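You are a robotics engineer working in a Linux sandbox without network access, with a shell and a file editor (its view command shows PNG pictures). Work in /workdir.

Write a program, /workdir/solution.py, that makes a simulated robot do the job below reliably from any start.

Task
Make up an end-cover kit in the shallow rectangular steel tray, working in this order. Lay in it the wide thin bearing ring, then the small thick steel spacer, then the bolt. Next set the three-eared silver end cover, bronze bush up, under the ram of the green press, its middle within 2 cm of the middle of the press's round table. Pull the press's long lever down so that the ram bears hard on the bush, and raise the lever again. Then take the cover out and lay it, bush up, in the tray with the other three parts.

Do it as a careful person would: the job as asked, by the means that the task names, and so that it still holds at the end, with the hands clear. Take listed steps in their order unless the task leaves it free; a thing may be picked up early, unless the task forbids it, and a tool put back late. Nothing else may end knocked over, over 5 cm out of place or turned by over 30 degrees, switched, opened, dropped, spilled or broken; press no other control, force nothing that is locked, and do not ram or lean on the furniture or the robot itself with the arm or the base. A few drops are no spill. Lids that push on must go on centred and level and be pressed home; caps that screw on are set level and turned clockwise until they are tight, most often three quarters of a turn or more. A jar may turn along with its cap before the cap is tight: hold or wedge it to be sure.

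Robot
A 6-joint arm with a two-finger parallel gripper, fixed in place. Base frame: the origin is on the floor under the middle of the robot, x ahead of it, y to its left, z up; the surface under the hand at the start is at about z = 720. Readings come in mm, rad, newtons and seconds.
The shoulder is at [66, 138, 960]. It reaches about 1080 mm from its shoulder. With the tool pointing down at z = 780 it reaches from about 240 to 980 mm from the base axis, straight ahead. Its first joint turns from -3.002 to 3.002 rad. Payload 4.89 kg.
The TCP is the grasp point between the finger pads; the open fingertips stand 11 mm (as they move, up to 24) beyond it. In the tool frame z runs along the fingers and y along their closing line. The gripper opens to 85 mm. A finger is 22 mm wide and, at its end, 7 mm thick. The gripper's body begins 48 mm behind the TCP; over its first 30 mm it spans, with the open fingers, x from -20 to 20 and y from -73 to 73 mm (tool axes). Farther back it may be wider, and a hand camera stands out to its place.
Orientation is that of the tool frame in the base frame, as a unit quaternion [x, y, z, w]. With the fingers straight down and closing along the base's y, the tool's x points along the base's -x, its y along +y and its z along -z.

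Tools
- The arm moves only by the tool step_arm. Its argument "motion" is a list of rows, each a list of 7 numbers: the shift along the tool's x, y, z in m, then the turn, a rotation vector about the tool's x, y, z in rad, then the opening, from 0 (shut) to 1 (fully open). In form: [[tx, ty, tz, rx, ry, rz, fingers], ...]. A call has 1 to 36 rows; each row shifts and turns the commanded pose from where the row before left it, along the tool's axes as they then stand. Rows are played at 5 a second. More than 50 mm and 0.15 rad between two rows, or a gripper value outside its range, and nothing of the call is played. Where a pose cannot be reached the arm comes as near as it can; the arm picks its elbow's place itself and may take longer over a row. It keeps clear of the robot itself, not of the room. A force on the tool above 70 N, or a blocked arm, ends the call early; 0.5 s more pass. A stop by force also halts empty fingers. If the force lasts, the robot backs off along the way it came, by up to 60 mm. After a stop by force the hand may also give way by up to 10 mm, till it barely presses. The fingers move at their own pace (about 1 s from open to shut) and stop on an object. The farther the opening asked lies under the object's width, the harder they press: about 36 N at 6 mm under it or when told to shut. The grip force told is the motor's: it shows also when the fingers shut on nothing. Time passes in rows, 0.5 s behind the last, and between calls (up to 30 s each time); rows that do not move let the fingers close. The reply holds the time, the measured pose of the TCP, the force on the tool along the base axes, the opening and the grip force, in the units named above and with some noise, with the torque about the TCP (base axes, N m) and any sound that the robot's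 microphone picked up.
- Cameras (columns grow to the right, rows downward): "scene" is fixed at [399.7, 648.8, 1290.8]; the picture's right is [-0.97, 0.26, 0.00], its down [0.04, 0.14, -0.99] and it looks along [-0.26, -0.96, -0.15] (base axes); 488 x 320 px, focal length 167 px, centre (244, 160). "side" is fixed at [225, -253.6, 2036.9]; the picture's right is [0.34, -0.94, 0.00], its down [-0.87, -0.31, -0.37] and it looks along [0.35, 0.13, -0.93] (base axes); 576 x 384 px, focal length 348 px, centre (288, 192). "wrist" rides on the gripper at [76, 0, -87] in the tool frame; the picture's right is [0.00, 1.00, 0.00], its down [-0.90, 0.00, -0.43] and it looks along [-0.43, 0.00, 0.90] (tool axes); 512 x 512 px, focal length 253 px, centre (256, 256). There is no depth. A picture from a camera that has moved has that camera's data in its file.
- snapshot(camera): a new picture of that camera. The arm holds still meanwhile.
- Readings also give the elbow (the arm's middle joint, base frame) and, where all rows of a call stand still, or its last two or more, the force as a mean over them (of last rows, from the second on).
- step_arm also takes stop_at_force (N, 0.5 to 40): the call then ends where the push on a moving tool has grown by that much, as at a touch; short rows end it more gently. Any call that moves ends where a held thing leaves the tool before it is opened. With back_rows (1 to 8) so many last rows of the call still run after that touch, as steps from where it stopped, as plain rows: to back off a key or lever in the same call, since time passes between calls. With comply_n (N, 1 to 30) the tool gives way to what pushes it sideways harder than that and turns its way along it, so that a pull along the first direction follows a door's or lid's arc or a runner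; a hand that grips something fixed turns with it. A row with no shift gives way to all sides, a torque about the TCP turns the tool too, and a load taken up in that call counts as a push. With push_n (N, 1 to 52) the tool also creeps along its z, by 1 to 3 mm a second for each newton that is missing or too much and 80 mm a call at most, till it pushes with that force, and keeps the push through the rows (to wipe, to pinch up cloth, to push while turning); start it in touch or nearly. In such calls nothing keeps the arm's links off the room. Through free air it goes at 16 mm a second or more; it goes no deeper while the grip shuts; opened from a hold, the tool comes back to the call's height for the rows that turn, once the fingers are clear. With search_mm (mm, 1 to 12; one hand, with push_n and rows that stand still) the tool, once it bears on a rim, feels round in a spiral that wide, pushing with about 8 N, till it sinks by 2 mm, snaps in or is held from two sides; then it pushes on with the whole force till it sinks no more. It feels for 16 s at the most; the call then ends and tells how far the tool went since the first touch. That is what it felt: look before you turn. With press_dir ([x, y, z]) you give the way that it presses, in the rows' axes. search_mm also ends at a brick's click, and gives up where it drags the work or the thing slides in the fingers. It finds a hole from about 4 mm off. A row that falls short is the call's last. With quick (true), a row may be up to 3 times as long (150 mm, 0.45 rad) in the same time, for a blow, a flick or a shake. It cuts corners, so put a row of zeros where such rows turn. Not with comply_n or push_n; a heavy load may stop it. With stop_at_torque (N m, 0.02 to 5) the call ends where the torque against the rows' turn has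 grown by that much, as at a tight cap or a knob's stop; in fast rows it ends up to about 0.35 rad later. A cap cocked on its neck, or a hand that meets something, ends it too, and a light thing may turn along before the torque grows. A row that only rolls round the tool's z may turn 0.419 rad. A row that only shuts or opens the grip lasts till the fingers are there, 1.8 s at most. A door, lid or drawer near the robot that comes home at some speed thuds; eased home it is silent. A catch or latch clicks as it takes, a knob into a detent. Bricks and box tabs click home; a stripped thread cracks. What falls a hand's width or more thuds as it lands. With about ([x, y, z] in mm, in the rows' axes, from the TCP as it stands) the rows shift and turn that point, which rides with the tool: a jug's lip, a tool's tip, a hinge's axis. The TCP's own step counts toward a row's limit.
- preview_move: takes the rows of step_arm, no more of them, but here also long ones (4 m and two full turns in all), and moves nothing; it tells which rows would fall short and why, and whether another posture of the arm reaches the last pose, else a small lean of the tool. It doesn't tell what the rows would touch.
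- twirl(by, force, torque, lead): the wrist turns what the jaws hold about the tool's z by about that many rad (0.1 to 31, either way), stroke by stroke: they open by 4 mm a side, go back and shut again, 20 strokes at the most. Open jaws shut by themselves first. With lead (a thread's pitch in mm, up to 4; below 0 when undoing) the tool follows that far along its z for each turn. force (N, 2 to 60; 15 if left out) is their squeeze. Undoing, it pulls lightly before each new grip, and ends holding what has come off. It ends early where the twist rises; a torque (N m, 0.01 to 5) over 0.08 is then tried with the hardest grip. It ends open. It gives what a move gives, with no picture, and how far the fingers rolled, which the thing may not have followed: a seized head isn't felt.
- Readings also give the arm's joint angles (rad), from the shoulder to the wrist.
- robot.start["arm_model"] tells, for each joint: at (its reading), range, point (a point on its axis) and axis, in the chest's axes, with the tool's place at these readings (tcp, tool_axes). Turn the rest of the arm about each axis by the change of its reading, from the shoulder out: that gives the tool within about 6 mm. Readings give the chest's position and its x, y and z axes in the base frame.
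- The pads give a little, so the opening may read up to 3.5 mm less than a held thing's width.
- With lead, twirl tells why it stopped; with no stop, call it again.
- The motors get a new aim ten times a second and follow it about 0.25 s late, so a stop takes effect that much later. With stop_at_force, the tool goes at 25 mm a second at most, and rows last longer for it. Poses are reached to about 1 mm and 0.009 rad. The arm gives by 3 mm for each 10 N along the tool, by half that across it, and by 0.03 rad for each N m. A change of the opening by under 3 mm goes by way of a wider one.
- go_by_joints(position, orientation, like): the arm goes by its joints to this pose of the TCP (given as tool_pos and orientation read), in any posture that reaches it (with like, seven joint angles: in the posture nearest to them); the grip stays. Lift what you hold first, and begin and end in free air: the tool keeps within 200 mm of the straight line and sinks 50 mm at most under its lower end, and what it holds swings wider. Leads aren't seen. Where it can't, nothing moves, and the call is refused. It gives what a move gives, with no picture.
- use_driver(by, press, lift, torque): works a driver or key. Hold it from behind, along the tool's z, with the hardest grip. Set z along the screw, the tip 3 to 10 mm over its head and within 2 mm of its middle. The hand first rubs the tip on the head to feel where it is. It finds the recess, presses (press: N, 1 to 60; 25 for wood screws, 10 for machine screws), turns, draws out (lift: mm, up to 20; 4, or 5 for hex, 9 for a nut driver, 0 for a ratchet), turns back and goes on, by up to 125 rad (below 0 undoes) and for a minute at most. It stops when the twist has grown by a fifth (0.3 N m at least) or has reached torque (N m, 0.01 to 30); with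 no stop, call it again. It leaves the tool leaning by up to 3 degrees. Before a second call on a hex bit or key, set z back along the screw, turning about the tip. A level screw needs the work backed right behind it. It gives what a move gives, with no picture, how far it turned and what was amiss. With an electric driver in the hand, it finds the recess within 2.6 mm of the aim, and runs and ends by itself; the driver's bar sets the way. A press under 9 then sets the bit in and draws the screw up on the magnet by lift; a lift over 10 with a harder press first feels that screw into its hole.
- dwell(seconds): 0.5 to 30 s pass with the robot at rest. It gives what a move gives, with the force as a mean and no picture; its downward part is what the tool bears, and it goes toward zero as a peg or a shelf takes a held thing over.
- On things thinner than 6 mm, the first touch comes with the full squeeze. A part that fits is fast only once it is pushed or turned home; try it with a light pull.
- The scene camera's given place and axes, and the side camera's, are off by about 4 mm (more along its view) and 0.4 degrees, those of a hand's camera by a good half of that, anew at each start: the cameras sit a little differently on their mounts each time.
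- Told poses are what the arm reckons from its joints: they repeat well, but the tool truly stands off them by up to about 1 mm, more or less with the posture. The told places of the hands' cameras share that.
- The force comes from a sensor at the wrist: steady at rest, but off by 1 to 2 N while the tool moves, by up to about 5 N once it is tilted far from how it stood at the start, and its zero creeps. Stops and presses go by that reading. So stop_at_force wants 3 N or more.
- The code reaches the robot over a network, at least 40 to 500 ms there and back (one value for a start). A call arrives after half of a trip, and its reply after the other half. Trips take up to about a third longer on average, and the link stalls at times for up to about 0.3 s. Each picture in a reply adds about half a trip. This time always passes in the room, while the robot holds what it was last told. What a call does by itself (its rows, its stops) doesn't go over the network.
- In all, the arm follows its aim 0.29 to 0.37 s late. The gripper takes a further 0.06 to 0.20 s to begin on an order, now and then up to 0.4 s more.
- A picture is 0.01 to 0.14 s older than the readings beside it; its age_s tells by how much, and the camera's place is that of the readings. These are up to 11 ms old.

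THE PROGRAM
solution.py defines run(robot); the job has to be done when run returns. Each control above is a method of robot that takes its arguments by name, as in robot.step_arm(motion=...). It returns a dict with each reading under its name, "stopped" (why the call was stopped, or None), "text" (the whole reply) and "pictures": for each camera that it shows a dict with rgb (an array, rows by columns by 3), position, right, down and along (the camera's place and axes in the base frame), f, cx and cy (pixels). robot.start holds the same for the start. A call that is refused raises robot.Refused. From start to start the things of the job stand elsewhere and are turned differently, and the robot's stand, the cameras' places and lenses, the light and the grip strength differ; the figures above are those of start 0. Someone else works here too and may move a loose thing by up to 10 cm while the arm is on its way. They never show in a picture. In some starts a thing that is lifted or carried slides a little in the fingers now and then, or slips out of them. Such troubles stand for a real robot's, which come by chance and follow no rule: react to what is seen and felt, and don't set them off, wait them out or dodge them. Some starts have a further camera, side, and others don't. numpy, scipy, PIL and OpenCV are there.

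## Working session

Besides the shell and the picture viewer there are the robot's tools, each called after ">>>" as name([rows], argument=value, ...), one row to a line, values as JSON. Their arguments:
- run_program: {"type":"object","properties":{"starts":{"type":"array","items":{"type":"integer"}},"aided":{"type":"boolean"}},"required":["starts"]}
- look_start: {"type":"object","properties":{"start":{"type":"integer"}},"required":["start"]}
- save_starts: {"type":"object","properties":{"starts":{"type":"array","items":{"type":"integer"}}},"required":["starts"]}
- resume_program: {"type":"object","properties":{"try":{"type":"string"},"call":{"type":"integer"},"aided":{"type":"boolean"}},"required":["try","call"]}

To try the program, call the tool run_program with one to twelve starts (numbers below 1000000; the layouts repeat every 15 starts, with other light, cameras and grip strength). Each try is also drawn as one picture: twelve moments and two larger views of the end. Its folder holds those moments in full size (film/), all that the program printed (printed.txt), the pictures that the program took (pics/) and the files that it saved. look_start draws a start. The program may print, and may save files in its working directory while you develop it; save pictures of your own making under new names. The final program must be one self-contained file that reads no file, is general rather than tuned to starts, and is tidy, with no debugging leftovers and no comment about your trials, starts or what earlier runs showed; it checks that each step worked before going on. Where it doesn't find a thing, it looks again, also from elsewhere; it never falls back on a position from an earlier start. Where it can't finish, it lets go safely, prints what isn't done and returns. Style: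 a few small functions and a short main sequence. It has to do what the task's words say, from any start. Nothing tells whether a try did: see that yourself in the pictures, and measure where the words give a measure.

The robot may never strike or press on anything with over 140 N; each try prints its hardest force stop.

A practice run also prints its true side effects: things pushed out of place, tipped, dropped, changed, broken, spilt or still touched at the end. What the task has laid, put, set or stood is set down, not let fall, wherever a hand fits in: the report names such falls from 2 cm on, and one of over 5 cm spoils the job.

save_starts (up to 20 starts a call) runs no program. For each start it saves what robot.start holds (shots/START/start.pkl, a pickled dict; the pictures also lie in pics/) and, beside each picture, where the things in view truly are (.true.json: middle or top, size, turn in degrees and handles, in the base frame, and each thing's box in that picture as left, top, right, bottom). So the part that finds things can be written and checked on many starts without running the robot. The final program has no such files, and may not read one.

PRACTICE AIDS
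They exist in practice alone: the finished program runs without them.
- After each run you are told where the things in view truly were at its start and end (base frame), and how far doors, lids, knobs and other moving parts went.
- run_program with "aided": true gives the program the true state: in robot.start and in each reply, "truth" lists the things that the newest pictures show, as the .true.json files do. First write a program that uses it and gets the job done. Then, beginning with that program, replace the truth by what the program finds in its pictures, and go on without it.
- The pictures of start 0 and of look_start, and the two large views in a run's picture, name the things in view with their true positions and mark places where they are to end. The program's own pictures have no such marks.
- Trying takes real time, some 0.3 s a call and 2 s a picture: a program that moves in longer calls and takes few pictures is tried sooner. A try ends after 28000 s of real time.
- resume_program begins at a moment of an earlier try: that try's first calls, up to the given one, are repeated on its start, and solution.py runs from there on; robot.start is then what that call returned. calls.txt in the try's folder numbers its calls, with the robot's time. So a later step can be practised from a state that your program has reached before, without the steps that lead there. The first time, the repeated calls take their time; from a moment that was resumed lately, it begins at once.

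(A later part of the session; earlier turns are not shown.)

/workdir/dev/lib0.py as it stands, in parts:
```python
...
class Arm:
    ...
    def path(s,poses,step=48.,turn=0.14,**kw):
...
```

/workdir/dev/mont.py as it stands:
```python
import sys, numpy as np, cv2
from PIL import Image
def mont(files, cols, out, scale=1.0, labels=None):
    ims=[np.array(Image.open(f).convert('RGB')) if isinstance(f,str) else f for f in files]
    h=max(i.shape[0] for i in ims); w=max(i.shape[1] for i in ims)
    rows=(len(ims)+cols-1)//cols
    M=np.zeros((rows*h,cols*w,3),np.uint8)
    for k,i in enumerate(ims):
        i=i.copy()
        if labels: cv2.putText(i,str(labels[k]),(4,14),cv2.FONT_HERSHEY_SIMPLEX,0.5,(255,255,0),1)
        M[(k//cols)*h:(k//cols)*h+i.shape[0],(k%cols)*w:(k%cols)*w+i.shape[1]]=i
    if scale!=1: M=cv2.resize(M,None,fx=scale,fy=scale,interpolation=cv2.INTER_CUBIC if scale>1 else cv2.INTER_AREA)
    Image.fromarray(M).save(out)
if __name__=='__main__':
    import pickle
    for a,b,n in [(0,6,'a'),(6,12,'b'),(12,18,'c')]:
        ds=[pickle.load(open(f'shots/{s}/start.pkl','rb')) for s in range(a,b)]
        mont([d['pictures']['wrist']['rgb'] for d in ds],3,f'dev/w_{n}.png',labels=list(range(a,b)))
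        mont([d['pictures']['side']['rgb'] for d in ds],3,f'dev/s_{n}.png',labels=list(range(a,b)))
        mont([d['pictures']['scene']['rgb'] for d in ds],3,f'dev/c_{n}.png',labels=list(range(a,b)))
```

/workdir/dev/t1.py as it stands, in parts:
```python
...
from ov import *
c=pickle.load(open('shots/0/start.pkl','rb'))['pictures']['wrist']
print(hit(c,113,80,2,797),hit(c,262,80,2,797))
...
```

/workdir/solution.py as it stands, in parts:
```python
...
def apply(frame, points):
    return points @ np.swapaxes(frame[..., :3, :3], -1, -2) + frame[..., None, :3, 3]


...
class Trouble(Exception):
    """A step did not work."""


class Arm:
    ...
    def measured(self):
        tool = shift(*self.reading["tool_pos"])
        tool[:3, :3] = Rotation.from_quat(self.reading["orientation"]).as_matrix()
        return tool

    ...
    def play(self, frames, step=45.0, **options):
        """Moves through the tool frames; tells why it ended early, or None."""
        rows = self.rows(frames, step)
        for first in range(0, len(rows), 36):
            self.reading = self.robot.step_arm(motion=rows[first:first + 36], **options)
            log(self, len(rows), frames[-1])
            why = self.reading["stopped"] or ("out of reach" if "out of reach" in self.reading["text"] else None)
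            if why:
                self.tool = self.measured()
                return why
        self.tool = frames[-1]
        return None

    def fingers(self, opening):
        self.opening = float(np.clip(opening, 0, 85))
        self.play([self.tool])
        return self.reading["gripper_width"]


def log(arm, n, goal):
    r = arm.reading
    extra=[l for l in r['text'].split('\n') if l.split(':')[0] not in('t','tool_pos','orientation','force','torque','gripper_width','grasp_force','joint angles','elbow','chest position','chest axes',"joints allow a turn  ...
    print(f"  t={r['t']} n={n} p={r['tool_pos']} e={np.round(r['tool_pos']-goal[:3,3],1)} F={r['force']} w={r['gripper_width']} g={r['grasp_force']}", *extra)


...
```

>>> run_program(starts=[0], aided=true)

```text
start 0: the program ran to its end; ended at 142 s after 68 calls; force stops 0; side effects: none; picture: runs/004_start0/film.png
truly, at the start (base frame, mm): bearing outer ring middle [568.0, 16.0, 728.0], turned -10.0 degrees; steel drip tray middle [914.0, -59.0, 732.0], turned 87.0 degrees; steel spacer middle [418.0, -261.0, 729.0], turned 6.0 degrees; bolt middle [271.0, -168.0, 729.0], turned 171.0 degrees; bearing end cover middle [433.0, 67.0, 730.0], turned 98.0 degrees; arbor press table top [730.0, -250.0, 760.0], turned -90.0 degrees; press lever middle [833.0, -309.0, 1086.0], turned to -0.0 degrees (shut 0.0, open 118.0); steel drip tray top [914.0, -59.0, 723.0], turned 87.0 degrees
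truly, at the end (base frame, mm): bearing outer ring middle [568.0, 16.0, 728.0], turned -10.0 degrees; steel drip tray middle [914.0, -59.0, 732.0], turned 87.0 degrees; steel spacer middle [418.0, -261.0, 729.0], turned 6.0 degrees; bolt middle [271.0, -168.0, 729.0], turned 171.0 degrees; bearing end cover middle [728.0, -250.0, 770.0], turned 24.0 degrees; arbor press table top [730.0, -250.0, 760.0], turned -90.0 degrees; press lever middle [833.0, -309.0, 1086.0], turned to -0.0 degrees (shut 0.0, open 118.0); steel drip tray top [914.0, -59.0, 723.0], turned 87.0 degrees; bronze bush middle [728.0, -250.0, 770.0], slid to 10.7 (shut 0.0, open 11.0); press ram middle [730.0, -250.0, 926.0], slid to 0.0 (shut 0.0, open 45.0); safety gear drawer middle [386.0, -320.0, 597.0], slid to 0.0 (shut 0.0, open 360.0); heater switch middle [565.0, -578.0, 808.0], turned to 0.0 degrees (shut 0.0, open 90.0); gauge lifting lever middle [645.0, 76.0, 858.0], turned to -0.0 degrees (shut 0.0, open 60.0); gauge plunger middle [640.0, 120.0, 801.0], slid to -0.0 (shut 0.0, open 37.0)
truly, parts that move: press lever turns from 0 (shut) to 118 (open) degrees: -0 at the start, -0 to 109.6 on the way, -0 at the end; bronze bush slides from 0 (shut) to 11 (open) mm: 0 at the start, 0 to 10.7 on the way, 10.7 at the end; gauge lifting lever turns from 0 (shut) to 60 (open) degrees: -0 at the start, -0 to -0 on the way, -0 at the end; gauge plunger slides from 0 (shut) to 37 (open) mm: -0 at the start, -0 to -0 on the way, -0 at the end; bolts drawer slides from 0 (shut) to 360 (open) mm: 0 at the start, 0 to 0 on the way, 0 at the end; press ram slides from 0 (shut) to 45 (open) mm: 0 at the start, 0 to 38.2 on the way, 0 at the end; black clamp lever turns from 0 (shut) to 90 (open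) degrees: 0 at the start, 0 to 0 on the way, 0 at the end; gauge power key slides from 0 (shut) to 2 (open) mm: -0 at the start, -0 to -0 on the way, -0 at the end
4] F=[10.9, 6.0, 28.2] w=38.0 g=15.0
102 push 29.9 99.3 7.1
  t=88.3 n=2 p=[463.8, -306.3, 1000.4] e=[ 0.3  3.7 10.5] F=[9.5, 4.4, 28.8] w=38.0 g=15.3
105 push 30.0 102.3 8.2
  t=89.8 n=2 p=[460.8, -306.4, 984.3] e=[-0.3  3.6 10.2] F=[7.1, 6.7, 29.4] w=38.0 g=14.7
108 push 30.0 105.4 9.3
  t=91.3 n=2 p=[458.6, -308.3, 968.7] e=[-1.1  1.7 10.5] F=[3.8, 2.0, 30.2] w=38.0 g=15.2
111 push 30.4 108.3 10.3
  t=93.5 n=2 p=[458.5, -308.0, 959.9] e=[-0.5  2.  17.6] F=[8.6, 1.8, 52.3] w=42.0 g=25.8
114 push 52.4 109.6 10.7
  t=95.8 n=4 p=[458.5, -309.5, 970.0] e=[-2.1  0.5  1.2] F=[-0.8, -0.5, 1.3] w=34.8 g=1.3
109 push 1.2 108.2
  t=98.8 n=7 p=[469.2, -309.2, 1021.1] e=[-1.3  0.8  0.1] F=[-0.6, -0.8, 0.3] w=34.8 g=1.4
99 push 0.1 98.4
  t=102.4 n=7 p=[487.3, -308.8, 1072.1] e=[-2.1  1.2  1.4] F=[-1.5, -0.3, 1.2] w=34.4 g=1.8
89 push 0.4 88.4
  t=105.4 n=7 p=[515.6, -308.8, 1117.1] e=[-1.   1.2  0.7] F=[0.2, -0.5, -0.1] w=34.4 g=1.4
79 push 0.0 78.4
  t=108.4 n=7 p=[550.1, -309.2, 1157.0] e=[-1.3  0.8  0.3] F=[0.5, 1.1, -0.7] w=34.4 g=0.7
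69 push -0.1 68.5
  t=111.4 n=7 p=[591.9, -309.1, 1190.0] e=[-0.7  0.9 -0.3] F=[1.0, 0.1, -0.1] w=34.4 g=0.8
59 push 0.8 58.4
  t=114.4 n=7 p=[638.1, -308.4, 1216.6] e=[-0.9  1.6  0.4] F=[1.1, 1.0, -1.2] w=34.4 g=1.1
49 push 0.5 48.3
  t=117.4 n=7 p=[688.2, -308.4, 1233.0] e=[-1.   1.6 -0.7] F=[0.9, 1.9, -1.2] w=34.4 g=0.9
39 push 0.6 38.3
  t=120.4 n=7 p=[740.4, -308.7, 1241.8] e=[-1.3  1.3 -0.4] F=[1.3, 1.8, -2.1] w=34.4 g=1.2
29 push 1.1 28.3
  t=123.3 n=7 p=[793.8, -308.9, 1240.7] e=[-1.   1.1 -0.7] F=[1.4, 2.0, -2.5] w=34.4 g=1.7
19 push 1.6 18.2
  t=126.3 n=7 p=[845.8, -308.6, 1231.1] e=[-1.2  1.4 -0.4] F=[1.1, 1.5, -2.8] w=34.4 g=1.4
9 push 1.8 8.1
  t=129.1 n=6 p=[890.3, -309.3, 1214.8] e=[-1.6  0.7 -0.1] F=[-1.5, 0.4, -0.9] w=34.0 g=0.0
0 push -1.0 -0.0
  t=130.4 n=2 p=[896.7, -310.8, 1212.0] e=[-4.8 -0.8  1.8] F=[-9.5, -2.0, 1.5] w=35.6 g=4.2
-2 push -9.2 -0.0
  t=132.3 n=2 p=[901.6, -315.3, 1211.5] e=[-9.3 -5.3  6.2] F=[-22.0, -9.5, 6.7] w=38.4 g=12.9
-4 push -22.5 -0.0
  t=133.6 n=1 p=[890.4, -309.3, 1214.7] e=[-1.5  0.7 -0.2] F=[-0.5, 0.7, -0.9] w=34.0 g=0.1
  t=135.2 n=1 p=[890.4, -309.5, 1214.8] e=[-1.5  0.5 -0.1] F=[-0.9, 0.4, -1.2] w=70.0 g=0.0
  t=136.5 n=2 p=[841.9, -239.4, 1245.4] e=[-1.5  1.3 -0.3] F=[-1.0, 0.2, -1.6] w=70.0 g=0.0
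  t=140.8 n=17 p=[586.6, -250.1, 830.0] e=[-2.5 -0.1  0.5] F=[-0.4, -1.1, 0.7] w=70.0 g=0.0
  t=141.9 n=1 p=[586.6, -250.3, 799.7] e=[-2.5 -0.3  0.2] F=[-0.4, -0.2, 0.8] w=70.0 g=0.0
```

```bash
cd /workdir; d=$(ls -d runs/* | tail -1); echo $d; cut -c1-330 $d/printed.txt | tail -n +3
```

```text
runs/004_start0
  t=4.6 n=19 p=[430.6, 59.8, 841.7] e=[0.3 0.3 0.2] F=[0.2, -1.1, 2.8] w=85.2 g=0.1
  t=6.2 n=2 p=[430.5, 60.1, 767.3] e=[0.2 0.6 0.8] F=[0.8, -0.9, 2.8] w=85.2 g=0.1
  t=7.8 n=4 p=[430.6, 60.0, 752.0] e=[0.3 0.5 0.5] F=[0.5, -0.7, 2.5] w=85.2 g=0.2
  t=10.7 n=1 p=[430.4, 60.0, 752.1] e=[0.1 0.5 0.6] F=[0.5, -0.8, 2.4] w=50.0 g=35.5
  t=12.1 n=3 p=[430.2, 60.2, 841.6] e=[-0.1  0.7  0.1] F=[0.8, -0.6, -0.3] w=50.0 g=35.0
room [3.02 2.2  7.76]
  t=15.5 n=11 p=[588.8, -250.0, 830.1] e=[-0.3  0.   0.6] F=[-0.2, -0.3, -1.6] w=50.0 g=35.7
  t=16.6 n=1 p=[589.2, -250.0, 799.5] e=[ 0.1  0.  -0. ] F=[-0.9, -0.1, -1.2] w=50.0 g=35.5
  t=23.0 n=13 p=[719.6, -249.8, 799.2] e=[ 0.5  0.2 -0.3] F=[-0.8, -0.3, -1.4] w=50.0 g=35.5
  t=25.6 n=8 p=[719.3, -249.4, 792.3] e=[0.2 0.6 3.8] F=[0.4, -0.5, 1.1] w=50.0 g=35.0 stopped in row 8: the force on the tool changed by as much as was asked; the commanded pose now lies on the row's line, as far along as the tool got
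  t=27.1 n=1 p=[719.3, -249.4, 792.3] e=[0. 0. 0.] F=[-0.1, -0.2, 0.8] w=75.2 g=0.0
  t=33.5 n=14 p=[588.6, -250.1, 799.8] e=[-0.5 -0.1  0.3] F=[-0.2, -0.4, 0.7] w=75.6 g=0.0
{'name': 'bearing end cover', 'centre': [728.0, -250.0, 770.0], 'size': [84.0, 84.0, 20.0], 'yaw': 24.0, 'tilt': 0, 'foot_top_z': [760.0, 780.0]}
-55 70 -1 3.5505088570330954
  t=35.2 n=1 p=[588.7, -249.9, 799.7] e=[-0.4  0.1  0.2] F=[-0.1, -0.3, 0.8] w=70.4 g=0.1
  t=40.3 n=16 p=[843.0, -241.4, 1245.7] e=[-0.4 -0.7  0. ] F=[-1.4, 0.8, -1.9] w=70.4 g=0.1
  t=46.1 n=9 p=[891.3, -309.8, 1215.0] e=[-0.6  0.2  0.1] F=[-1.0, 0.8, -0.7] w=70.4 g=0.1
  t=47.8 n=1 p=[891.3, -309.7, 1215.0] e=[-0.6  0.3  0.1] F=[-1.3, 0.5, -0.7] w=34.4 g=0.1
  t=51.0 n=7 p=[842.6, -308.0, 1231.5] e=[ 0.7  2.  -1.4] F=[2.3, 4.9, -2.3] w=35.2 g=1.9
10 push 2.8 8.6 None
  t=54.0 n=7 p=[789.8, -307.8, 1241.4] e=[ 0.3  2.2 -0.5] F=[2.6, 4.5, -2.1] w=35.2 g=2.8
20 push 2.8 18.7 None
  t=57.0 n=7 p=[736.7, -307.3, 1241.6] e=[ 0.3  2.7 -0.1] F=[2.5, 3.9, -1.9] w=35.2 g=3.0
30 push 2.3 28.7 None
  t=60.0 n=7 p=[683.7, -307.2, 1232.5] e=[-0.3  2.8  0.2] F=[2.2, 4.8, -0.8] w=35.2 g=2.0
40 push 1.9 38.9 None
  t=62.9 n=7 p=[633.9, -308.0, 1214.0] e=[-0.2  2.   0. ] F=[1.7, 3.1, -0.2] w=34.8 g=2.1
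50 push 1.5 49.1 0.0
  t=65.9 n=7 p=[588.2, -308.6, 1187.8] e=[0.  1.4 0.6] F=[1.9, 1.8, 0.0] w=34.8 g=1.8
60 push 1.6 59.2 0.0
  t=68.1 n=4 p=[562.4, -308.7, 1168.0] e=[-0.7  1.3  0.5] F=[1.6, 2.4, 0.7] w=34.8 g=1.2
66 push 1.7 65.3 0.0
  t=69.6 n=2 p=[550.9, -308.7, 1157.3] e=[-0.5  1.3  0.6] F=[1.3, 1.4, 0.1] w=34.8 g=1.8
69 push 1.0 68.3 0.0
  t=71.1 n=2 p=[539.1, -309.1, 1145.7] e=[-1.1  0.9  0.5] F=[1.5, 2.2, 0.6] w=34.8 g=1.3
72 push 1.5 71.4 0.0
  t=72.6 n=2 p=[529.0, -308.9, 1133.5] e=[-0.7  1.1  0.3] F=[0.6, 2.2, 1.5] w=34.8 g=1.4
75 push 1.5 74.4 0.0
  t=74.1 n=2 p=[518.9, -308.8, 1121.6] e=[-0.9  1.2  0.9] F=[0.2, 1.1, 2.2] w=34.8 g=1.3
78 push 1.9 77.3 0.0
  t=76.2 n=2 p=[514.3, -308.6, 1114.0] e=[3.8 1.4 6.3] F=[18.5, -1.7, 17.7] w=37.2 g=12.5
81 push 25.0 78.8 0.0
  t=77.8 n=2 p=[506.8, -308.1, 1102.4] e=[4.8 1.9 8.2] F=[20.8, 1.2, 21.5] w=38.0 g=14.4
84 push 29.1 81.3 0.9
  t=79.3 n=2 p=[498.4, -307.2, 1088.9] e=[4.2 2.8 8.7] F=[19.5, 5.4, 22.5] w=38.0 g=15.5
87 push 29.0 84.3 1.9
  t=80.8 n=2 p=[491.0, -306.6, 1074.7] e=[3.9 3.4 8.8] F=[17.8, 5.9, 23.8] w=38.0 g=15.6
90 push 29.1 87.4 3.0
  t=82.3 n=2 p=[483.4, -307.0, 1060.8] e=[2.6 3.  9.5] F=[17.3, 5.6, 24.8] w=38.0 g=15.2
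93 push 29.5 90.3 4.0
  t=83.8 n=2 p=[477.5, -306.5, 1046.1] e=[2.2 3.5 9.8] F=[14.8, 6.3, 25.7] w=38.0 g=15.6
96 push 29.1 93.3 5.1
  t=85.3 n=2 p=[472.3, -306.8, 1031.6] e=[ 1.8  3.2 10.6] F=[14.1, 6.1, 27.0] w=38.0 g=14.7
99 push 29.8 96.2 6.1
  t=86.8 n=2 p=[467.5, -306.7, 1016.0] e=[ 0.9  3.3 10.4] F=[10.9, 6.0, 28.2] w=38.0 g=15.0
102 push 29.9 99.3 7.1
  t=88.3 n=2 p=[463.8, -306.3, 1000.4] e=[ 0.3  3.7 10.5] F=[9.5, 4.4, 28.8] w=38.0 g=15.3
105 push 30.0 102.3 8.2
  t=89.8 n=2 p=[460.8, -306.4, 984.3] e=[-0.3  3.6 10.2] F=[7.1, 6.7, 29.4] w=38.0 g=14.7
108 push 30.0 105.4 9.3
  t=91.3 n=2 p=[458.6, -308.3, 968.7] e=[-1.1  1.7 10.5] F=[3.8, 2.0, 30.2] w=38.0 g=15.2
111 push 30.4 108.3 10.3
  t=93.5 n=2 p=[458.5, -308.0, 959.9] e=[-0.5  2.  17.6] F=[8.6, 1.8, 52.3] w=42.0 g=25.8
114 push 52.4 109.6 10.7
  t=95.8 n=4 p=[458.5, -309.5, 970.0] e=[-2.1  0.5  1.2] F=[-0.8, -0.5, 1.3] w=34.8 g=1.3
109 push 1.2 108.2
  t=98.8 n=7 p=[469.2, -309.2, 1021.1] e=[-1.3  0.8  0.1] F=[-0.6, -0.8, 0.3] w=34.8 g=1.4
99 push 0.1 98.4
  t=102.4 n=7 p=[487.3, -308.8, 1072.1] e=[-2.1  1.2  1.4] F=[-1.5, -0.3, 1.2] w=34.4 g=1.8
89 push 0.4 88.4
  t=105.4 n=7 p=[515.6, -308.8, 1117.1] e=[-1.   1.2  0.7] F=[0.2, -0.5, -0.1] w=34.4 g=1.4
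79 push 0.0 78.4
  t=108.4 n=7 p=[550.1, -309.2, 1157.0] e=[-1.3  0.8  0.3] F=[0.5, 1.1, -0.7] w=34.4 g=0.7
69 push -0.1 68.5
  t=111.4 n=7 p=[591.9, -309.1, 1190.0] e=[-0.7  0.9 -0.3] F=[1.0, 0.1, -0.1] w=34.4 g=0.8
59 push 0.8 58.4
  t=114.4 n=7 p=[638.1, -308.4, 1216.6] e=[-0.9  1.6  0.4] F=[1.1, 1.0, -1.2] w=34.4 g=1.1
49 push 0.5 48.3
  t=117.4 n=7 p=[688.2, -308.4, 1233.0] e=[-1.   1.6 -0.7] F=[0.9, 1.9, -1.2] w=34.4 g=0.9
39 push 0.6 38.3
  t=120.4 n=7 p=[740.4, -308.7, 1241.8] e=[-1.3  1.3 -0.4] F=[1.3, 1.8, -2.1] w=34.4 g=1.2
29 push 1.1 28.3
  t=123.3 n=7 p=[793.8, -308.9, 1240.7] e=[-1.   1.1 -0.7] F=[1.4, 2.0, -2.5] w=34.4 g=1.7
19 push 1.6 18.2
  t=126.3 n=7 p=[845.8, -308.6, 1231.1] e=[-1.2  1.4 -0.4] F=[1.1, 1.5, -2.8] w=34.4 g=1.4
9 push 1.8 8.1
  t=129.1 n=6 p=[890.3, -309.3, 1214.8] e=[-1.6  0.7 -0.1] F=[-1.5, 0.4, -0.9] w=34.0 g=0.0
0 push -1.0 -0.0
  t=130.4 n=2 p=[896.7, -310.8, 1212.0] e=[-4.8 -0.8  1.8] F=[-9.5, -2.0, 1.5] w=35.6 g=4.2
-2 push -9.2 -0.0
  t=132.3 n=2 p=[901.6, -315.3, 1211.5] e=[-9.3 -5.3  6.2] F=[-22.0, -9.5, 6.7] w=38.4 g=12.9
-4 push -22.5 -0.0
  t=133.6 n=1 p=[890.4, -309.3, 1214.7] e=[-1.5  0.7 -0.2] F=[-0.5, 0.7, -0.9] w=34.0 g=0.1
  t=135.2 n=1 p=[890.4, -309.5, 1214.8] e=[-1.5  0.5 -0.1] F=[-0.9, 0.4, -1.2] w=70.0 g=0.0
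  t=136.5 n=2 p=[841.9, -239.4, 1245.4] e=[-1.5  1.3 -0.3] F=[-1.0, 0.2, -1.6] w=70.0 g=0.0
  t=140.8 n=17 p=[586.6, -250.1, 830.0] e=[-2.5 -0.1  0.5] F=[-0.4, -1.1, 0.7] w=70.0 g=0.0
  t=141.9 n=1 p=[586.6, -250.3, 799.7] e=[-2.5 -0.3  0.2] F=[-0.4, -0.2, 0.8] w=70.0 g=0.0
```

```bash
cd /workdir; python3 -c "
import sys,glob; sys.path.insert(0,'dev')
from mont import mont
f=sorted(glob.glob('runs/004_start0/pics/*wrist.png'))
mont(f[1:],3,'dev/b.png',scale=0.9,labels=[x[-13:-10] for x in f[1:]])
"
```

```text
(no output)
```

View /workdir/dev/b.png

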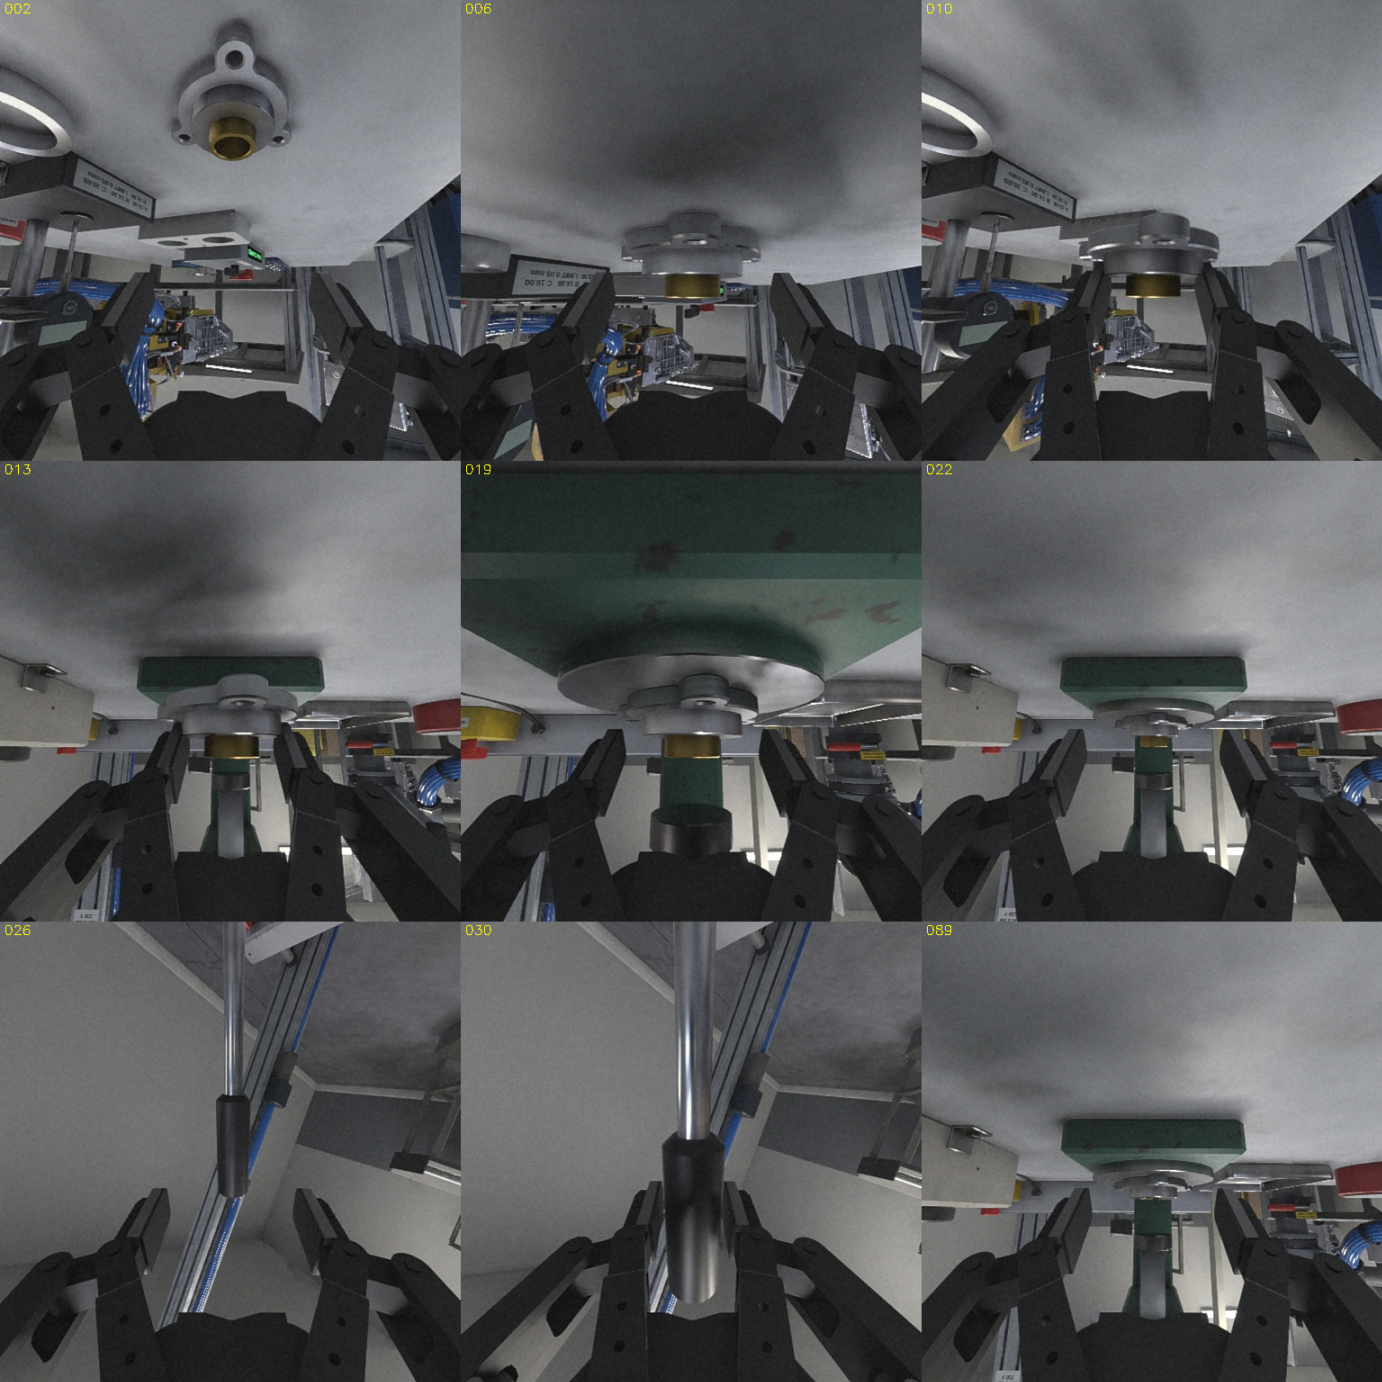

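```bash
cd /workdir; cat > dev/main.py <<'E'
"""Makes up an end-cover kit: ring, spacer and bolt into the tray, then the cover through the press.

Things are found by matching their outlines in the hand camera's pictures, and every move is
checked against a ball model of the arm. Lengths are mm, angles degrees, joint angles rad.
"""
from collections import namedtuple

import cv2
import numpy as np
from scipy.spatial.transform import Rotation


class Trouble(Exception):
    """A step did not work."""


# ------------------------------------------------------------------ frames
def turn(axis, degrees):
    angle = np.radians(np.asarray(degrees, float))
    i, j = {"x": (1, 2), "y": (2, 0), "z": (0, 1)}[axis]
    frame = np.tile(np.eye(4), angle.shape + (1, 1))
    frame[..., i, i] = frame[..., j, j] = np.cos(angle)
    frame[..., j, i], frame[..., i, j] = np.sin(angle), -np.sin(angle)
    return frame


def shift(x=0.0, y=0.0, z=0.0):
    offset = np.stack(np.broadcast_arrays(x, y, z), -1)
    frame = np.tile(np.eye(4), offset.shape[:-1] + (1, 1))
    frame[..., :3, 3] = offset
    return frame


def pointing(heading, tilt):
    """Axes whose z leans from straight down by tilt towards heading."""
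    return turn("z", heading) @ turn("y", 180.0 - np.asarray(tilt))


def origin(frame):
    return frame[..., :3, 3]


def yaw_of(frame):
    return np.degrees(np.arctan2(frame[1, 0], frame[0, 0]))


def outward(frame, points):
    """Points given in a frame, in base coordinates."""
    return points @ np.swapaxes(frame[..., :3, :3], -1, -2) + frame[..., None, :3, 3]


def inward(frame, points):
    """Points given in base coordinates, in a frame."""
    return (points - origin(frame)) @ frame[:3, :3]


def apart(a, b):
    return np.linalg.norm((origin(a) - origin(b))[..., :2], axis=-1)


def grid(*axes):
    return [a.ravel() for a in np.meshgrid(*axes, indexing="ij")]


# ------------------------------------------------------------------ what the things look like
# A thing's frame lies under its middle, on what it stands on. A mark (x, y, z, cue, weight) is a
# point where a picture should show an edge (the cue is its normal's angle) or a colour; a weight
# below zero says that it should not. A block (x0, x1, y0, y1, z0, z1, rounding) is solid.
GREEN, BRONZE = -1, -2
Shape = namedtuple("Shape", "marks blocks period radius sure")
Grip = namedtuple("Grip", "width lowest")


def circle(radius, z, weight=1.0, colour=None):
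    angles = np.arange(0, 360, 10 if radius > 20 else 15)
    return [(radius * np.cos(np.radians(a)), radius * np.sin(np.radians(a)), z, colour or a, weight / len(angles))
            for a in angles]


def line(x0, y0, x1, y1, z, weight=1.0, colour=None, count=12):
    normal = np.degrees(np.arctan2(y1 - y0, x1 - x0)) % 180 + 90
    return [(x, y, z, colour or normal, weight / count)
            for x, y in np.linspace((x0, y0), (x1, y1), 2 * count + 1)[1::2]]


def mirrored(marks):
    """The marks and their mirror images in the x axis."""
    return marks + [(x, -y, z, cue if cue < 0 else -cue % 180, weight) for x, y, z, cue, weight in marks]


def disc(radius, z0, z1, x=0, y=0):
    return (x, x, y, y, z0, z1, radius)


def cover_marks(bush_top):
    return (circle(35, 9) + circle(26.6, 20.5) + circle(15, bush_top) + circle(11.7, bush_top)
            + circle(13.3, bush_top, 1.5, BRONZE))


PRESS, TRAY, RING, SPACER, BOLT, COVER = "press", "tray", "bearing ring", "spacer", "bolt", "end cover"
PROUD, FLUSH = 31.0, 20.5
SHAPES = {
    PRESS: Shape(circle(68, 40, 3) + line(-90, -65, -90, 65, 0) + line(-80, -65, -80, 65, 30, 1, GREEN)
                 + line(-20, 0, 90, 0, 260, 1, GREEN) + circle(45, 40, -1, GREEN)
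                 + mirrored(line(-80, 75, 145, 75, 26) + line(60, 55, 145, 55, 30, 0.5, GREEN)),
                 [(-90, 155, -75, 75, 0, 30, 0), disc(69, 0, 40), (85, 150, -25, 25, 0, 260, 0),
                  (-28, 105, -33, 33, 180, 260, 0), disc(20, 102, 114), (-13, 13, -13, 13, 114, 328, 0),
                  (15, 53, -76, -33, 180, 240, 0)], 360, 190, 0.4),
    TRAY: Shape(mirrored(line(-72, 104, 72, 104, 25) + line(84, 0, 84, 92, 25, 0.6, count=8)
                         + line(-84, 0, -84, 92, 25, 0.6, count=8)),
                [(-85, 85, 99, 105, 0, 25, 0), (-85, 85, -105, -99, 0, 25, 0),
                 (79, 85, -105, 105, 0, 25, 0), (-85, -79, -105, 105, 0, 25, 0)], 180, 135, 0.4),
    COVER: Shape(cover_marks(PROUD), [disc(51, 0, 10), disc(27, 0, 31)], 0, 51, 0.4),
    RING: Shape(circle(34, 16) + circle(25.2, 16) + circle(13.3, 25, -2, BRONZE), [disc(34, 0, 16)], 0, 34, 0.4),
    SPACER: Shape(circle(21, 18) + circle(9, 18), [disc(21, 0, 18)], 0, 21, 0.4),
    BOLT: Shape(mirrored(line(-21, 5, 28, 5, 7) + line(-29, 9.5, -22, 9.5, 9, 0.2, count=3)
                         + line(-29, 0, -29, 8, 12, 0.2, count=3) + line(29, 0, 29, 4, 7, 0.1, count=2)
                         + line(34, 5, 54, 5, 7, -0.4, count=5) + line(-54, 5, -34, 5, 7, -0.4, count=5)),
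                [(-22, 22, -2, 2, 0, 17, 8)], 360, 30, 0.4),
}
GRIPS = {RING: Grip(68, 2.5), SPACER: Grip(42, 2.5), BOLT: Grip(10, 2.0), COVER: Grip(53, 10.0)}
PRESS_TABLE, TRAY_FLOOR, TRAY_INSIDE = 40.0, 3.0, np.array([79.0, 99.0])
LEVER_PIVOT, LEVER_LEAN, HANDLE_RADIUS, HANDLE_WIDTH = shift(34, -60, 218), 24.8, 305.0, 24.0
LEVER_BLOCKS = [disc(6, -35, 260), disc(12, 260, 350)]

# The bench that the press is bolted to, in the press's frame: its top, and what else is mounted on it.
BENCH_TOP = [(-490, 368, -436, 1300, -50, 0, 0)]
FITTINGS = [(-147, 3, 310, 430, 0, 30, 0), (-105, -5, 338, 402, 0, 200, 0), (-135, -60, 315, 335, 125, 148, 0),
            disc(56, 0, 48, 113, 370), (-185, 75, -390, -170, 0, 100, 0), (310, 360, -400, 150, 0, 80, 0),
            (-265, -65, 490, 590, 0, 30, 0), (-200, 100, 630, 1300, 0, 110, 0), (390, 900, -900, 1300, 0, 1200, 0)]


def gaps(points, frame, blocks):
    """Distance of each point from the nearest of a thing's blocks."""
    x, y, z = np.ascontiguousarray(np.moveaxis(inward(frame, points), -1, 0), np.float32)
    nearest = np.inf
    for x0, x1, y0, y1, z0, z1, rounding in np.asarray(blocks, np.float32):
        level = np.sqrt((x - x.clip(x0, x1)) ** 2 + (y - y.clip(y0, y1)) ** 2) - rounding
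        nearest = np.minimum(nearest, np.maximum(level, 0) ** 2 + (z - z.clip(z0, z1)) ** 2)
    return np.sqrt(nearest)


def nearest_gaps(points, solids):
    return np.min([gaps(points, frame, blocks) for frame, blocks in solids], 0)


# ------------------------------------------------------------------ the arm's shape and reach
SHOULDER = np.array([60.0, 0.0, 960.0])
UPPER_ARM, FOREARM, WRIST_SIDE, WRIST_LINK, HAND_LENGTH = 425.0, 392.0, 134.0, 100.0, 242.0
JOINT_LOW = np.array([-2.85, -1.55, 0.25, -1.05, 0.35, -2.9])
JOINT_HIGH = np.array([2.85, 1.85, 2.76, 4.65, 2.6, 2.9])
CAMERA = shift(76.0, 0.0, -87.0) @ turn("y", -25.5)
STAND = (np.eye(4), [(-200, 178, -225, 150, 0, 797, 0)])
FULLY_OPEN = 85.0

# A ball (x, y, z, radius, margin) covers a piece of a link, and wants its margin free around it.
UPPER_BALLS = np.array([(0, 0, -100, 62, 10), (0, 0, 0, 62, 10)] + [(0, 138, z, 62, 10) for z in (0, 100, 200, 300)])
FORE_BALLS = np.array([(0, 138, 0, 75, 10), (0, 7, 0, 65, 10), (0, 7, 90, 50, 10)]
                      + [(0, 7, z, 44, 10) for z in (160, 220, 280, 340)] + [(0, y, FOREARM, 48, 10) for y in (-8, 55)])
WRIST_BALLS = np.array([(-12, 0, 0, 48, 10), (45, 0, 0, 45, 10)])
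BODY_BALLS = np.array([(0, 0, -255, 50, 10), (0, 0, -205, 44, 8), (0, 0, -165, 42, 6), (0, 0, -125, 42, 5),
                       (52, 0, -116, 12, 4)]
                      + [ball for s in (-1, 1) for ball in ((81, 10 * s, -100, 20, 4), (-41, 6 * s, -95, 16, 3),
                                                            (-41, 6 * s, -108, 16, 3), (9 * s, 0, -59, 13, 3),
                                                            (0, 18 * s, -72, 21, 3))])


def finger_tip(opening):
    """How far the fingertips stand beyond the TCP."""
    return np.sqrt(57.15**2 - (opening / 2 - 4.8) ** 2) - 32.3


def finger_balls(opening, load):
    """Balls that cover the fingers, and a held thing of the radius load."""
    half, tip = opening / 2, finger_tip(opening)
    quarter = [(7, half + 3.5, tip - 4, 4, 2), (5, half + 6.5, tip - 13, 6.5, 2), (5, half + 6.5, tip - 26, 7, 2),
               (8, half + 9, tip - 43, 11, 3), (3, half + 20, tip - 48, 12, 3), (0, 45 + half / 4, -72, 19, 4)]
    balls = [(sx * x, sy * y, z, r, m) for x, y, z, r, m in quarter for sx in (-1, 1) for sy in (-1, 1)]
    return np.array(balls + [(0, 0, 14, load, 3)] * bool(load))


def joints_for(tool):
    """Joint angles (elbow up, wrist not flipped) for tool frames."""
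    x, z = tool[..., :3, 0], tool[..., :3, 2]
    wrist = origin(tool) - HAND_LENGTH * z - SHOULDER
    radius = np.maximum(np.hypot(wrist[..., 0], wrist[..., 1]), WRIST_SIDE)
    q1 = np.arctan2(wrist[..., 1], wrist[..., 0]) - np.arcsin(WRIST_SIDE / radius)
    ahead = np.stack([np.cos(q1), np.sin(q1), 0 * q1], -1)
    left = np.cross((0, 0, 1), ahead)
    link = np.cross(z, left)
    link /= np.linalg.norm(link, axis=-1, keepdims=True) + 1e-9
    end = wrist - WRIST_LINK * link
    out, up = (end * ahead).sum(-1), end[..., 2]
    q3 = np.arccos(np.clip((out**2 + up**2 - UPPER_ARM**2 - FOREARM**2) / (2 * UPPER_ARM * FOREARM), -1, 1))
    q2 = np.arctan2(out, up) - np.arctan2(FOREARM * np.sin(q3), UPPER_ARM + FOREARM * np.cos(q3))
    q4 = q2 + q3 + np.arctan2(link[..., 2], (link * ahead).sum(-1))
    q5 = np.arccos(np.clip((z * left).sum(-1), -1, 1))
    q6 = np.arctan2(-(x * np.cross(z, link)).sum(-1), -(x * link).sum(-1))
    return np.stack([q1, q2, q3, q4, q5, q6], -1)


def links_for(q):
    """Frames of the upper arm, the forearm, the wrist and the tool."""
    q1, q2, q3, q4, q5, q6 = np.moveaxis(np.degrees(q), -1, 0)
    upper = shift(*SHOULDER) @ turn("z", q1) @ turn("y", q2)
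    fore = upper @ shift(z=UPPER_ARM) @ turn("y", q3)
    wrist = fore @ shift(0.0, WRIST_SIDE, FOREARM) @ turn("y", -q4)
    tool = wrist @ shift(WRIST_LINK) @ turn("x", 90.0 - q5) @ pointing(0.0, 0.0) @ turn("z", q6) @ shift(z=HAND_LENGTH)
    return upper, fore, wrist, tool


def clearance(q, solids, bench, opening, load=0.0, slack=0.0):
    """The tightest gap around the arm, in units of its margin: 1 or more is safe."""
    hand = np.vstack([BODY_BALLS, finger_balls(opening, load)])
    groups = (UPPER_BALLS, FORE_BALLS, WRIST_BALLS, hand)
    upper, fore, wrist, tool = (outward(frame, balls[:, :3]) for frame, balls in zip(links_for(q), groups))
    points, balls = np.concatenate([fore, wrist, tool], -2), np.vstack(groups[1:])
    gap = np.minimum(nearest_gaps(points, solids), points[..., 2] - bench + 10 * (balls[:, 3] < 8))
    room = ((gap - balls[:, 3] - np.asarray(slack)[..., None]) / balls[:, 4]).min(-1)
    bulky = hand[:, 3] > 15
    own = np.linalg.norm(tool[..., bulky, None, :] - np.concatenate([upper, fore], -2)[..., None, :, :], axis=-1)
    own = (own - hand[bulky, 3, None] - np.vstack(groups[:2])[:, 3]).min((-1, -2)) / 10
    return np.min([room, own, 1 + 20 * np.minimum(q - JOINT_LOW, JOINT_HIGH - q).min(-1)], 0)


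def route(start, goal, room):
    """Joint angles along the shortest way found that room(q, slack) allows, or None."""
    rng = np.random.default_rng(0)
    along = np.linspace(0, 3, 46)
    blend = np.maximum(0, 1 - abs(along[:, None] - np.arange(4)))
    slack = np.minimum(18.0, 40 * np.minimum(along, 3 - along))
    need = min(1.0, room(np.array([start, goal]), 0.0).min() - 0.1)
    for spread, count in ((0, 1), (0.08, 40), (0.16, 60), (0.3, 100), (0.5, 200), (0.7, 400)):
        corners = np.tile(np.linspace(start, goal, 4), (count, 1, 1))
        corners[:, 1:3] += spread * (rng.normal(size=(count, 1, 6)) + 0.5 * rng.normal(size=(count, 2, 6)))
        ways = blend @ corners
        ways = ways[room(ways, slack).min(-1) >= need]
        if len(ways):
            lengths = np.linalg.norm(np.diff(origin(links_for(ways)[-1]), axis=1), axis=-1).sum(-1)
            return ways[lengths.argmin()]
    return None


# ------------------------------------------------------------------ finding things in pictures
class View:
    """A picture of the hand camera, turned into edge and colour cues, with the hand blanked out."""

    def __init__(self, picture, camera_error, hand_points, hand_radii):
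        self.frame = np.eye(4)
        self.frame[:3] = np.column_stack([picture[k] for k in ("right", "down", "along", "position")])
        self.frame = self.frame @ shift(*camera_error)
        self.focal, self.centre = picture["f"], (picture["cx"] - 0.5, picture["cy"] - 0.5)
        self.free = np.ones(picture["rgb"].shape[:2], np.float32)
        for u, v, depth, radius in zip(*self.project(hand_points), hand_radii):
            if depth > radius + 10:
                cv2.circle(self.free, (int(u), int(v)), int((radius + 4) * self.focal / depth), 0, -1)
        rgb = cv2.GaussianBlur(picture["rgb"].astype(np.float32), (0, 0), 0.9)
        rgb *= 100 / np.maximum(np.median(rgb[self.free > 0], 0), 1)
        r, g, b = np.moveaxis(rgb, -1, 0)
        grey = (r + g + b) / 3
        self.colours = {GREEN: np.clip((g - np.maximum(r, b)) / (grey + 10) * 8 - 0.4, 0, 1),
                        BRONZE: np.clip((np.minimum(r, g) - b) / (grey + 10) * 5 - 0.4, 0, 1)}
        squares = sum((cv2.Sobel(c, -1, 1, 0) + 1j * cv2.Sobel(c, -1, 0, 1)) ** 2 for c in (grey, (r - g) / 2))
        self.edges = np.sqrt(squares / (abs(squares) + 12 * np.median(abs(squares)[self.free > 0]) + 10))

    def project(self, points):
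        x, y, depth = np.moveaxis(inward(self.frame, points), -1, 0)
        scale = self.focal / np.maximum(depth, 1.0)
        return (self.centre[0] + x * scale).astype(np.float32), (self.centre[1] + y * scale).astype(np.float32), depth

    def cues_on(self, plane):
        """For a level grid of points: is it seen, its edge (at twice the normal's angle), its colours."""
        u, v, depth = self.project(plane)
        u[depth < 20] = -9
        seen, eu, ev, green, bronze = (cv2.remap(np.ascontiguousarray(image), u, v, cv2.INTER_LINEAR) for image in (
            self.free, self.edges.real, self.edges.imag, self.colours[GREEN], self.colours[BRONZE]))
        eu, ev = (cv2.remap(np.ascontiguousarray(image), u, v, cv2.INTER_NEAREST) for image in (self.edges.real, self.edges.imag))
        (ux, uy), (vx, vy) = np.gradient(u), np.gradient(v)
        normal = eu * ux + ev * vx + 1j * (eu * uy + ev * vy)
        edge = normal**2 * (eu**2 + ev**2) / (abs(normal) ** 2 + 1e-12)
        return np.array([np.ones_like(seen), edge.real, edge.imag, green, bronze]) * seen


def match(marks, views, near, radius, step, yaws):
    """For a level grid of places around near: the places, how well the marks fit there, and at which yaw."""
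    marks = np.array(marks)
    inner, rim = int(radius / step), int(np.hypot(marks[:, 0], marks[:, 1]).max() / step) + 2
    axis = step * np.arange(-inner - rim, inner + rim + 1)
    plane = np.stack(np.broadcast_arrays(axis[:, None], axis, 0.0), -1) + near
    maps = {}
    for z in set(marks[:, 2]):
        seen, real, imag, green, bronze = sum(view.cues_on(plane + (0, 0, z)) for view in views)
        seen = np.maximum(seen, min(len(views), 1.5))
        maps[z, GREEN], maps[z, BRONZE] = green / seen, bronze / seen
        for k in range(12):
            maps[z, k] = (real * np.float32(np.cos(k * np.pi / 6)) + imag * np.float32(np.sin(k * np.pi / 6))) / seen
    size = 2 * inner + 1
    best, best_yaw = np.full((size, size), -9.0), np.zeros((size, size))
    for yaw in yaws:
        fit = np.zeros((size, size), np.float32)
        cells = np.round(outward(turn("z", yaw), marks[:, :3])[:, :2] / step).astype(int) + rim
        for (i, j), (z, cue, weight) in zip(cells, marks[:, 2:].tolist()):
            fit += weight * maps[z, cue if cue < 0 else round((cue + yaw) / 15) % 12][i:i + size, j:j + size]
        best_yaw[fit > best], best = yaw, np.maximum(best, fit)
    places = plane[rim:-rim, rim:-rim].reshape(-1, 3)
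    return places, best.ravel() / marks[:, 4].clip(0).sum(), best_yaw.ravel()


def find(shape, views, near, radius, allowed):
    """The frame where a shape fits best within radius of near, and how well (up to 1)."""
    step = max(1.0, min(np.linalg.norm(origin(view.frame) - near) / view.focal for view in views))
    yaw_step = min(10.0, np.degrees(2 * step / shape.radius))
    places, fits, yaws = match(shape.marks, views, near, radius, step, np.arange(0, shape.period or 1, yaw_step))
    k = np.where(allowed(places), fits, -9).argmax()
    around = yaws[k] + np.linspace(-yaw_step, yaw_step, 9) if shape.period else [0.0]
    places, fits, yaws = match(shape.marks, views, places[k], 2 * step, step / 2, around)
    k = fits.argmax()
    return shift(*places[k]) @ turn("z", yaws[k]), fits[k]


# ------------------------------------------------------------------ the robot at its bench
class Cell:
    """Moves the robot and keeps what is known about the bench."""

    def __init__(self, robot):
        self.robot, self.reading = robot, robot.start
        self.tool, self.opening, self.held = self.measured(), FULLY_OPEN, None
        self.bench, self.camera_error = 720.0, np.zeros(3)
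        self.at, self.lever_angle, self.shapes = {}, 0.0, dict(SHAPES)
        self.overview = [self.view_of(robot.start)]

    def measured(self):
        tool = shift(*self.reading["tool_pos"])
        tool[:3, :3] = Rotation.from_quat(self.reading["orientation"]).as_matrix()
        return tool

    @property
    def width(self):
        return min(self.reading["gripper_width"], FULLY_OPEN)

    @property
    def load(self):
        return SHAPES[self.held].radius if self.held else 0.0

    def lever(self, angle):
        return self.at[PRESS] @ LEVER_PIVOT @ turn("y", LEVER_LEAN - np.asarray(angle))

    def solids(self, *without):
        solids = [STAND] + [(frame, SHAPES[name].blocks) for name, frame in self.at.items()
                            if name not in (self.held, *without)]
        if PRESS in self.at and PRESS not in without:
            solids += [(self.at[PRESS], FITTINGS), (self.lever(self.lever_angle), LEVER_BLOCKS)]
        return solids

    def room(self, q, slack=0.0):
        return clearance(q, self.solids(), self.bench, self.width, self.load, slack)

    def rows(self, frames, step):
        rows = []
        for last, frame in zip([self.tool, *frames], frames):
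            change = np.linalg.inv(last) @ frame
            way, spin = origin(change), Rotation.from_matrix(change[:3, :3]).as_rotvec()
            count = int(max(1, np.ceil(np.linalg.norm(way) / step), np.ceil(np.linalg.norm(spin) / 0.14)))
            for k in range(count):
                ahead = Rotation.from_rotvec(-spin * k / count).apply(way / count / 1000)
                rows.append([*ahead.tolist(), *(spin / count).tolist(), self.opening / FULLY_OPEN])
        return rows

    def play(self, frames, step=45.0, **guard):
        """Moves through the tool frames; tells whether it got to the end."""
        rows = self.rows(frames, step)
        for first in range(0, len(rows), 36):
            self.reading = self.robot.step_arm(motion=rows[first:first + 36], **guard)
            if self.reading["stopped"] or "out of reach" in self.reading["text"]:
                self.tool = self.measured()
                return False
        self.tool = frames[-1]
        return True

    def move(self, frames, step=45.0, **guard):
        """Moves through free air, and brings the commanded pose in line with the measured one."""
        if not self.play(frames, step, **guard):
            raise Trouble(self.reading["stopped"] or "a pose was out of reach")
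        error = np.linalg.inv(self.tool) @ self.measured()
        if Rotation.from_matrix(error[:3, :3]).magnitude() > 0.012:
            self.tool = self.measured()
        elif np.linalg.norm(origin(error)) > 1.3:
            self.tool = self.tool @ shift(*origin(error))

    def fingers(self, opening):
        self.opening = float(min(opening, FULLY_OPEN))
        self.play([self.tool])
        return self.width

    def travel(self, goal):
        way = route(joints_for(self.tool), joints_for(goal), self.room)
        if way is None:
            raise Trouble("there is no clear way")
        frames = links_for(way)[-1]
        rows = np.cumsum(np.maximum(np.linalg.norm(np.diff(origin(frames), axis=0), axis=-1) / 30,
                                    np.linalg.norm(np.diff(way, axis=0), axis=-1) / 0.12))
        self.move([*frames[1:-1][np.diff(rows.astype(int)) > 0], goal])

    def view_of(self, reply):
        balls = np.vstack([BODY_BALLS, finger_balls(self.width, self.load)])
        return View(reply["pictures"]["wrist"], self.camera_error, outward(self.measured(), balls[:, :3]), balls[:, 3])

    def snapshot(self):
        return self.view_of(self.robot.snapshot(camera="wrist"))

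    def look_at(self, target, distance, unlike=()):
        """A view of a point from about that far, steep and unhindered, and unlike the given views."""
        far, heading, slant, roll = grid((1, 1.2, 1.5), np.arange(0, 360, 20), (8, 20, 32, 45), (0, 90, 180, 270))
        eyes = shift(*target) @ pointing(heading, slant) @ shift(z=-far * distance) @ turn("z", roll) @ turn("y", -7)
        tools = eyes @ np.linalg.inv(CAMERA)
        q = joints_for(tools)
        sight = target + np.linspace(0.15, 0.9, 14)[:, None, None] * (origin(eyes) - target)
        hidden = np.maximum(45 - nearest_gaps(sight + (0, 0, 30), self.solids(*GRIPS, TRAY)).min(0), 0)
        cost = slant / 25 + 3 * far + hidden / 8 + 0.4 * np.linalg.norm(q - joints_for(self.tool), axis=-1)
        for view in unlike:
            cost += 1.5 * eyes[:, :3, 1] @ view.frame[:3, 1] + 6 * np.maximum(eyes[:, :3, 2] @ view.frame[:3, 2], 0.8)
        cost[self.room(q, 15.0) < 1] = np.inf
        if np.isinf(cost.min()):
            raise Trouble("there is no place to look from")
        self.travel(tools[cost.argmin()])
        return self.snapshot()


# ------------------------------------------------------------------ looking for things
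def in_tray(cell, points, margin=0.0):
    return (abs(inward(cell.at[TRAY], points)[..., :2]) < TRAY_INSIDE - margin).all(-1)


def in_press(cell, frame):
    return origin(frame)[2] > cell.bench + PRESS_TABLE / 2


def spot(cell, name, views, near, radius, shun=()):
    """Where a thing shows best in the views, on a free place around near, and how well."""
    def allowed(places):
        free = np.linalg.norm(places[:, :2], axis=-1) < 1200
        for place in shun:
            free &= np.linalg.norm(places - origin(place), axis=-1) > 40
        if name != PRESS:
            free &= gaps(places * (1, 1, 0) + (0, 0, cell.bench), cell.at[PRESS], BENCH_TOP) < 1
            free &= nearest_gaps(places + (0, 0, 8), cell.solids(name, *GRIPS if name == TRAY else ())) > 4
        return free

    frame, fit = find(cell.shapes[name], views, np.asarray(near, float), radius, allowed)
    if name in cell.at and SHAPES[name].period == 180 and frame[:2, 0] @ cell.at[name][:2, 0] < 0:
        frame = frame @ turn("z", 180)
    if name in GRIPS and TRAY in cell.at and not in_press(cell, frame):
        frame[2, 3] = cell.bench + TRAY_FLOOR * in_tray(cell, origin(frame))
    return frame, fit


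def survey(cell, lap):
    """New views of the whole bench, from other places on each lap."""
    if PRESS not in cell.at:
        headings = np.degrees(joints_for(cell.tool)[0]) * 0 + np.array([(0, -50), (50, 100), (-100, 0)][lap % 3]) + 9 * lap
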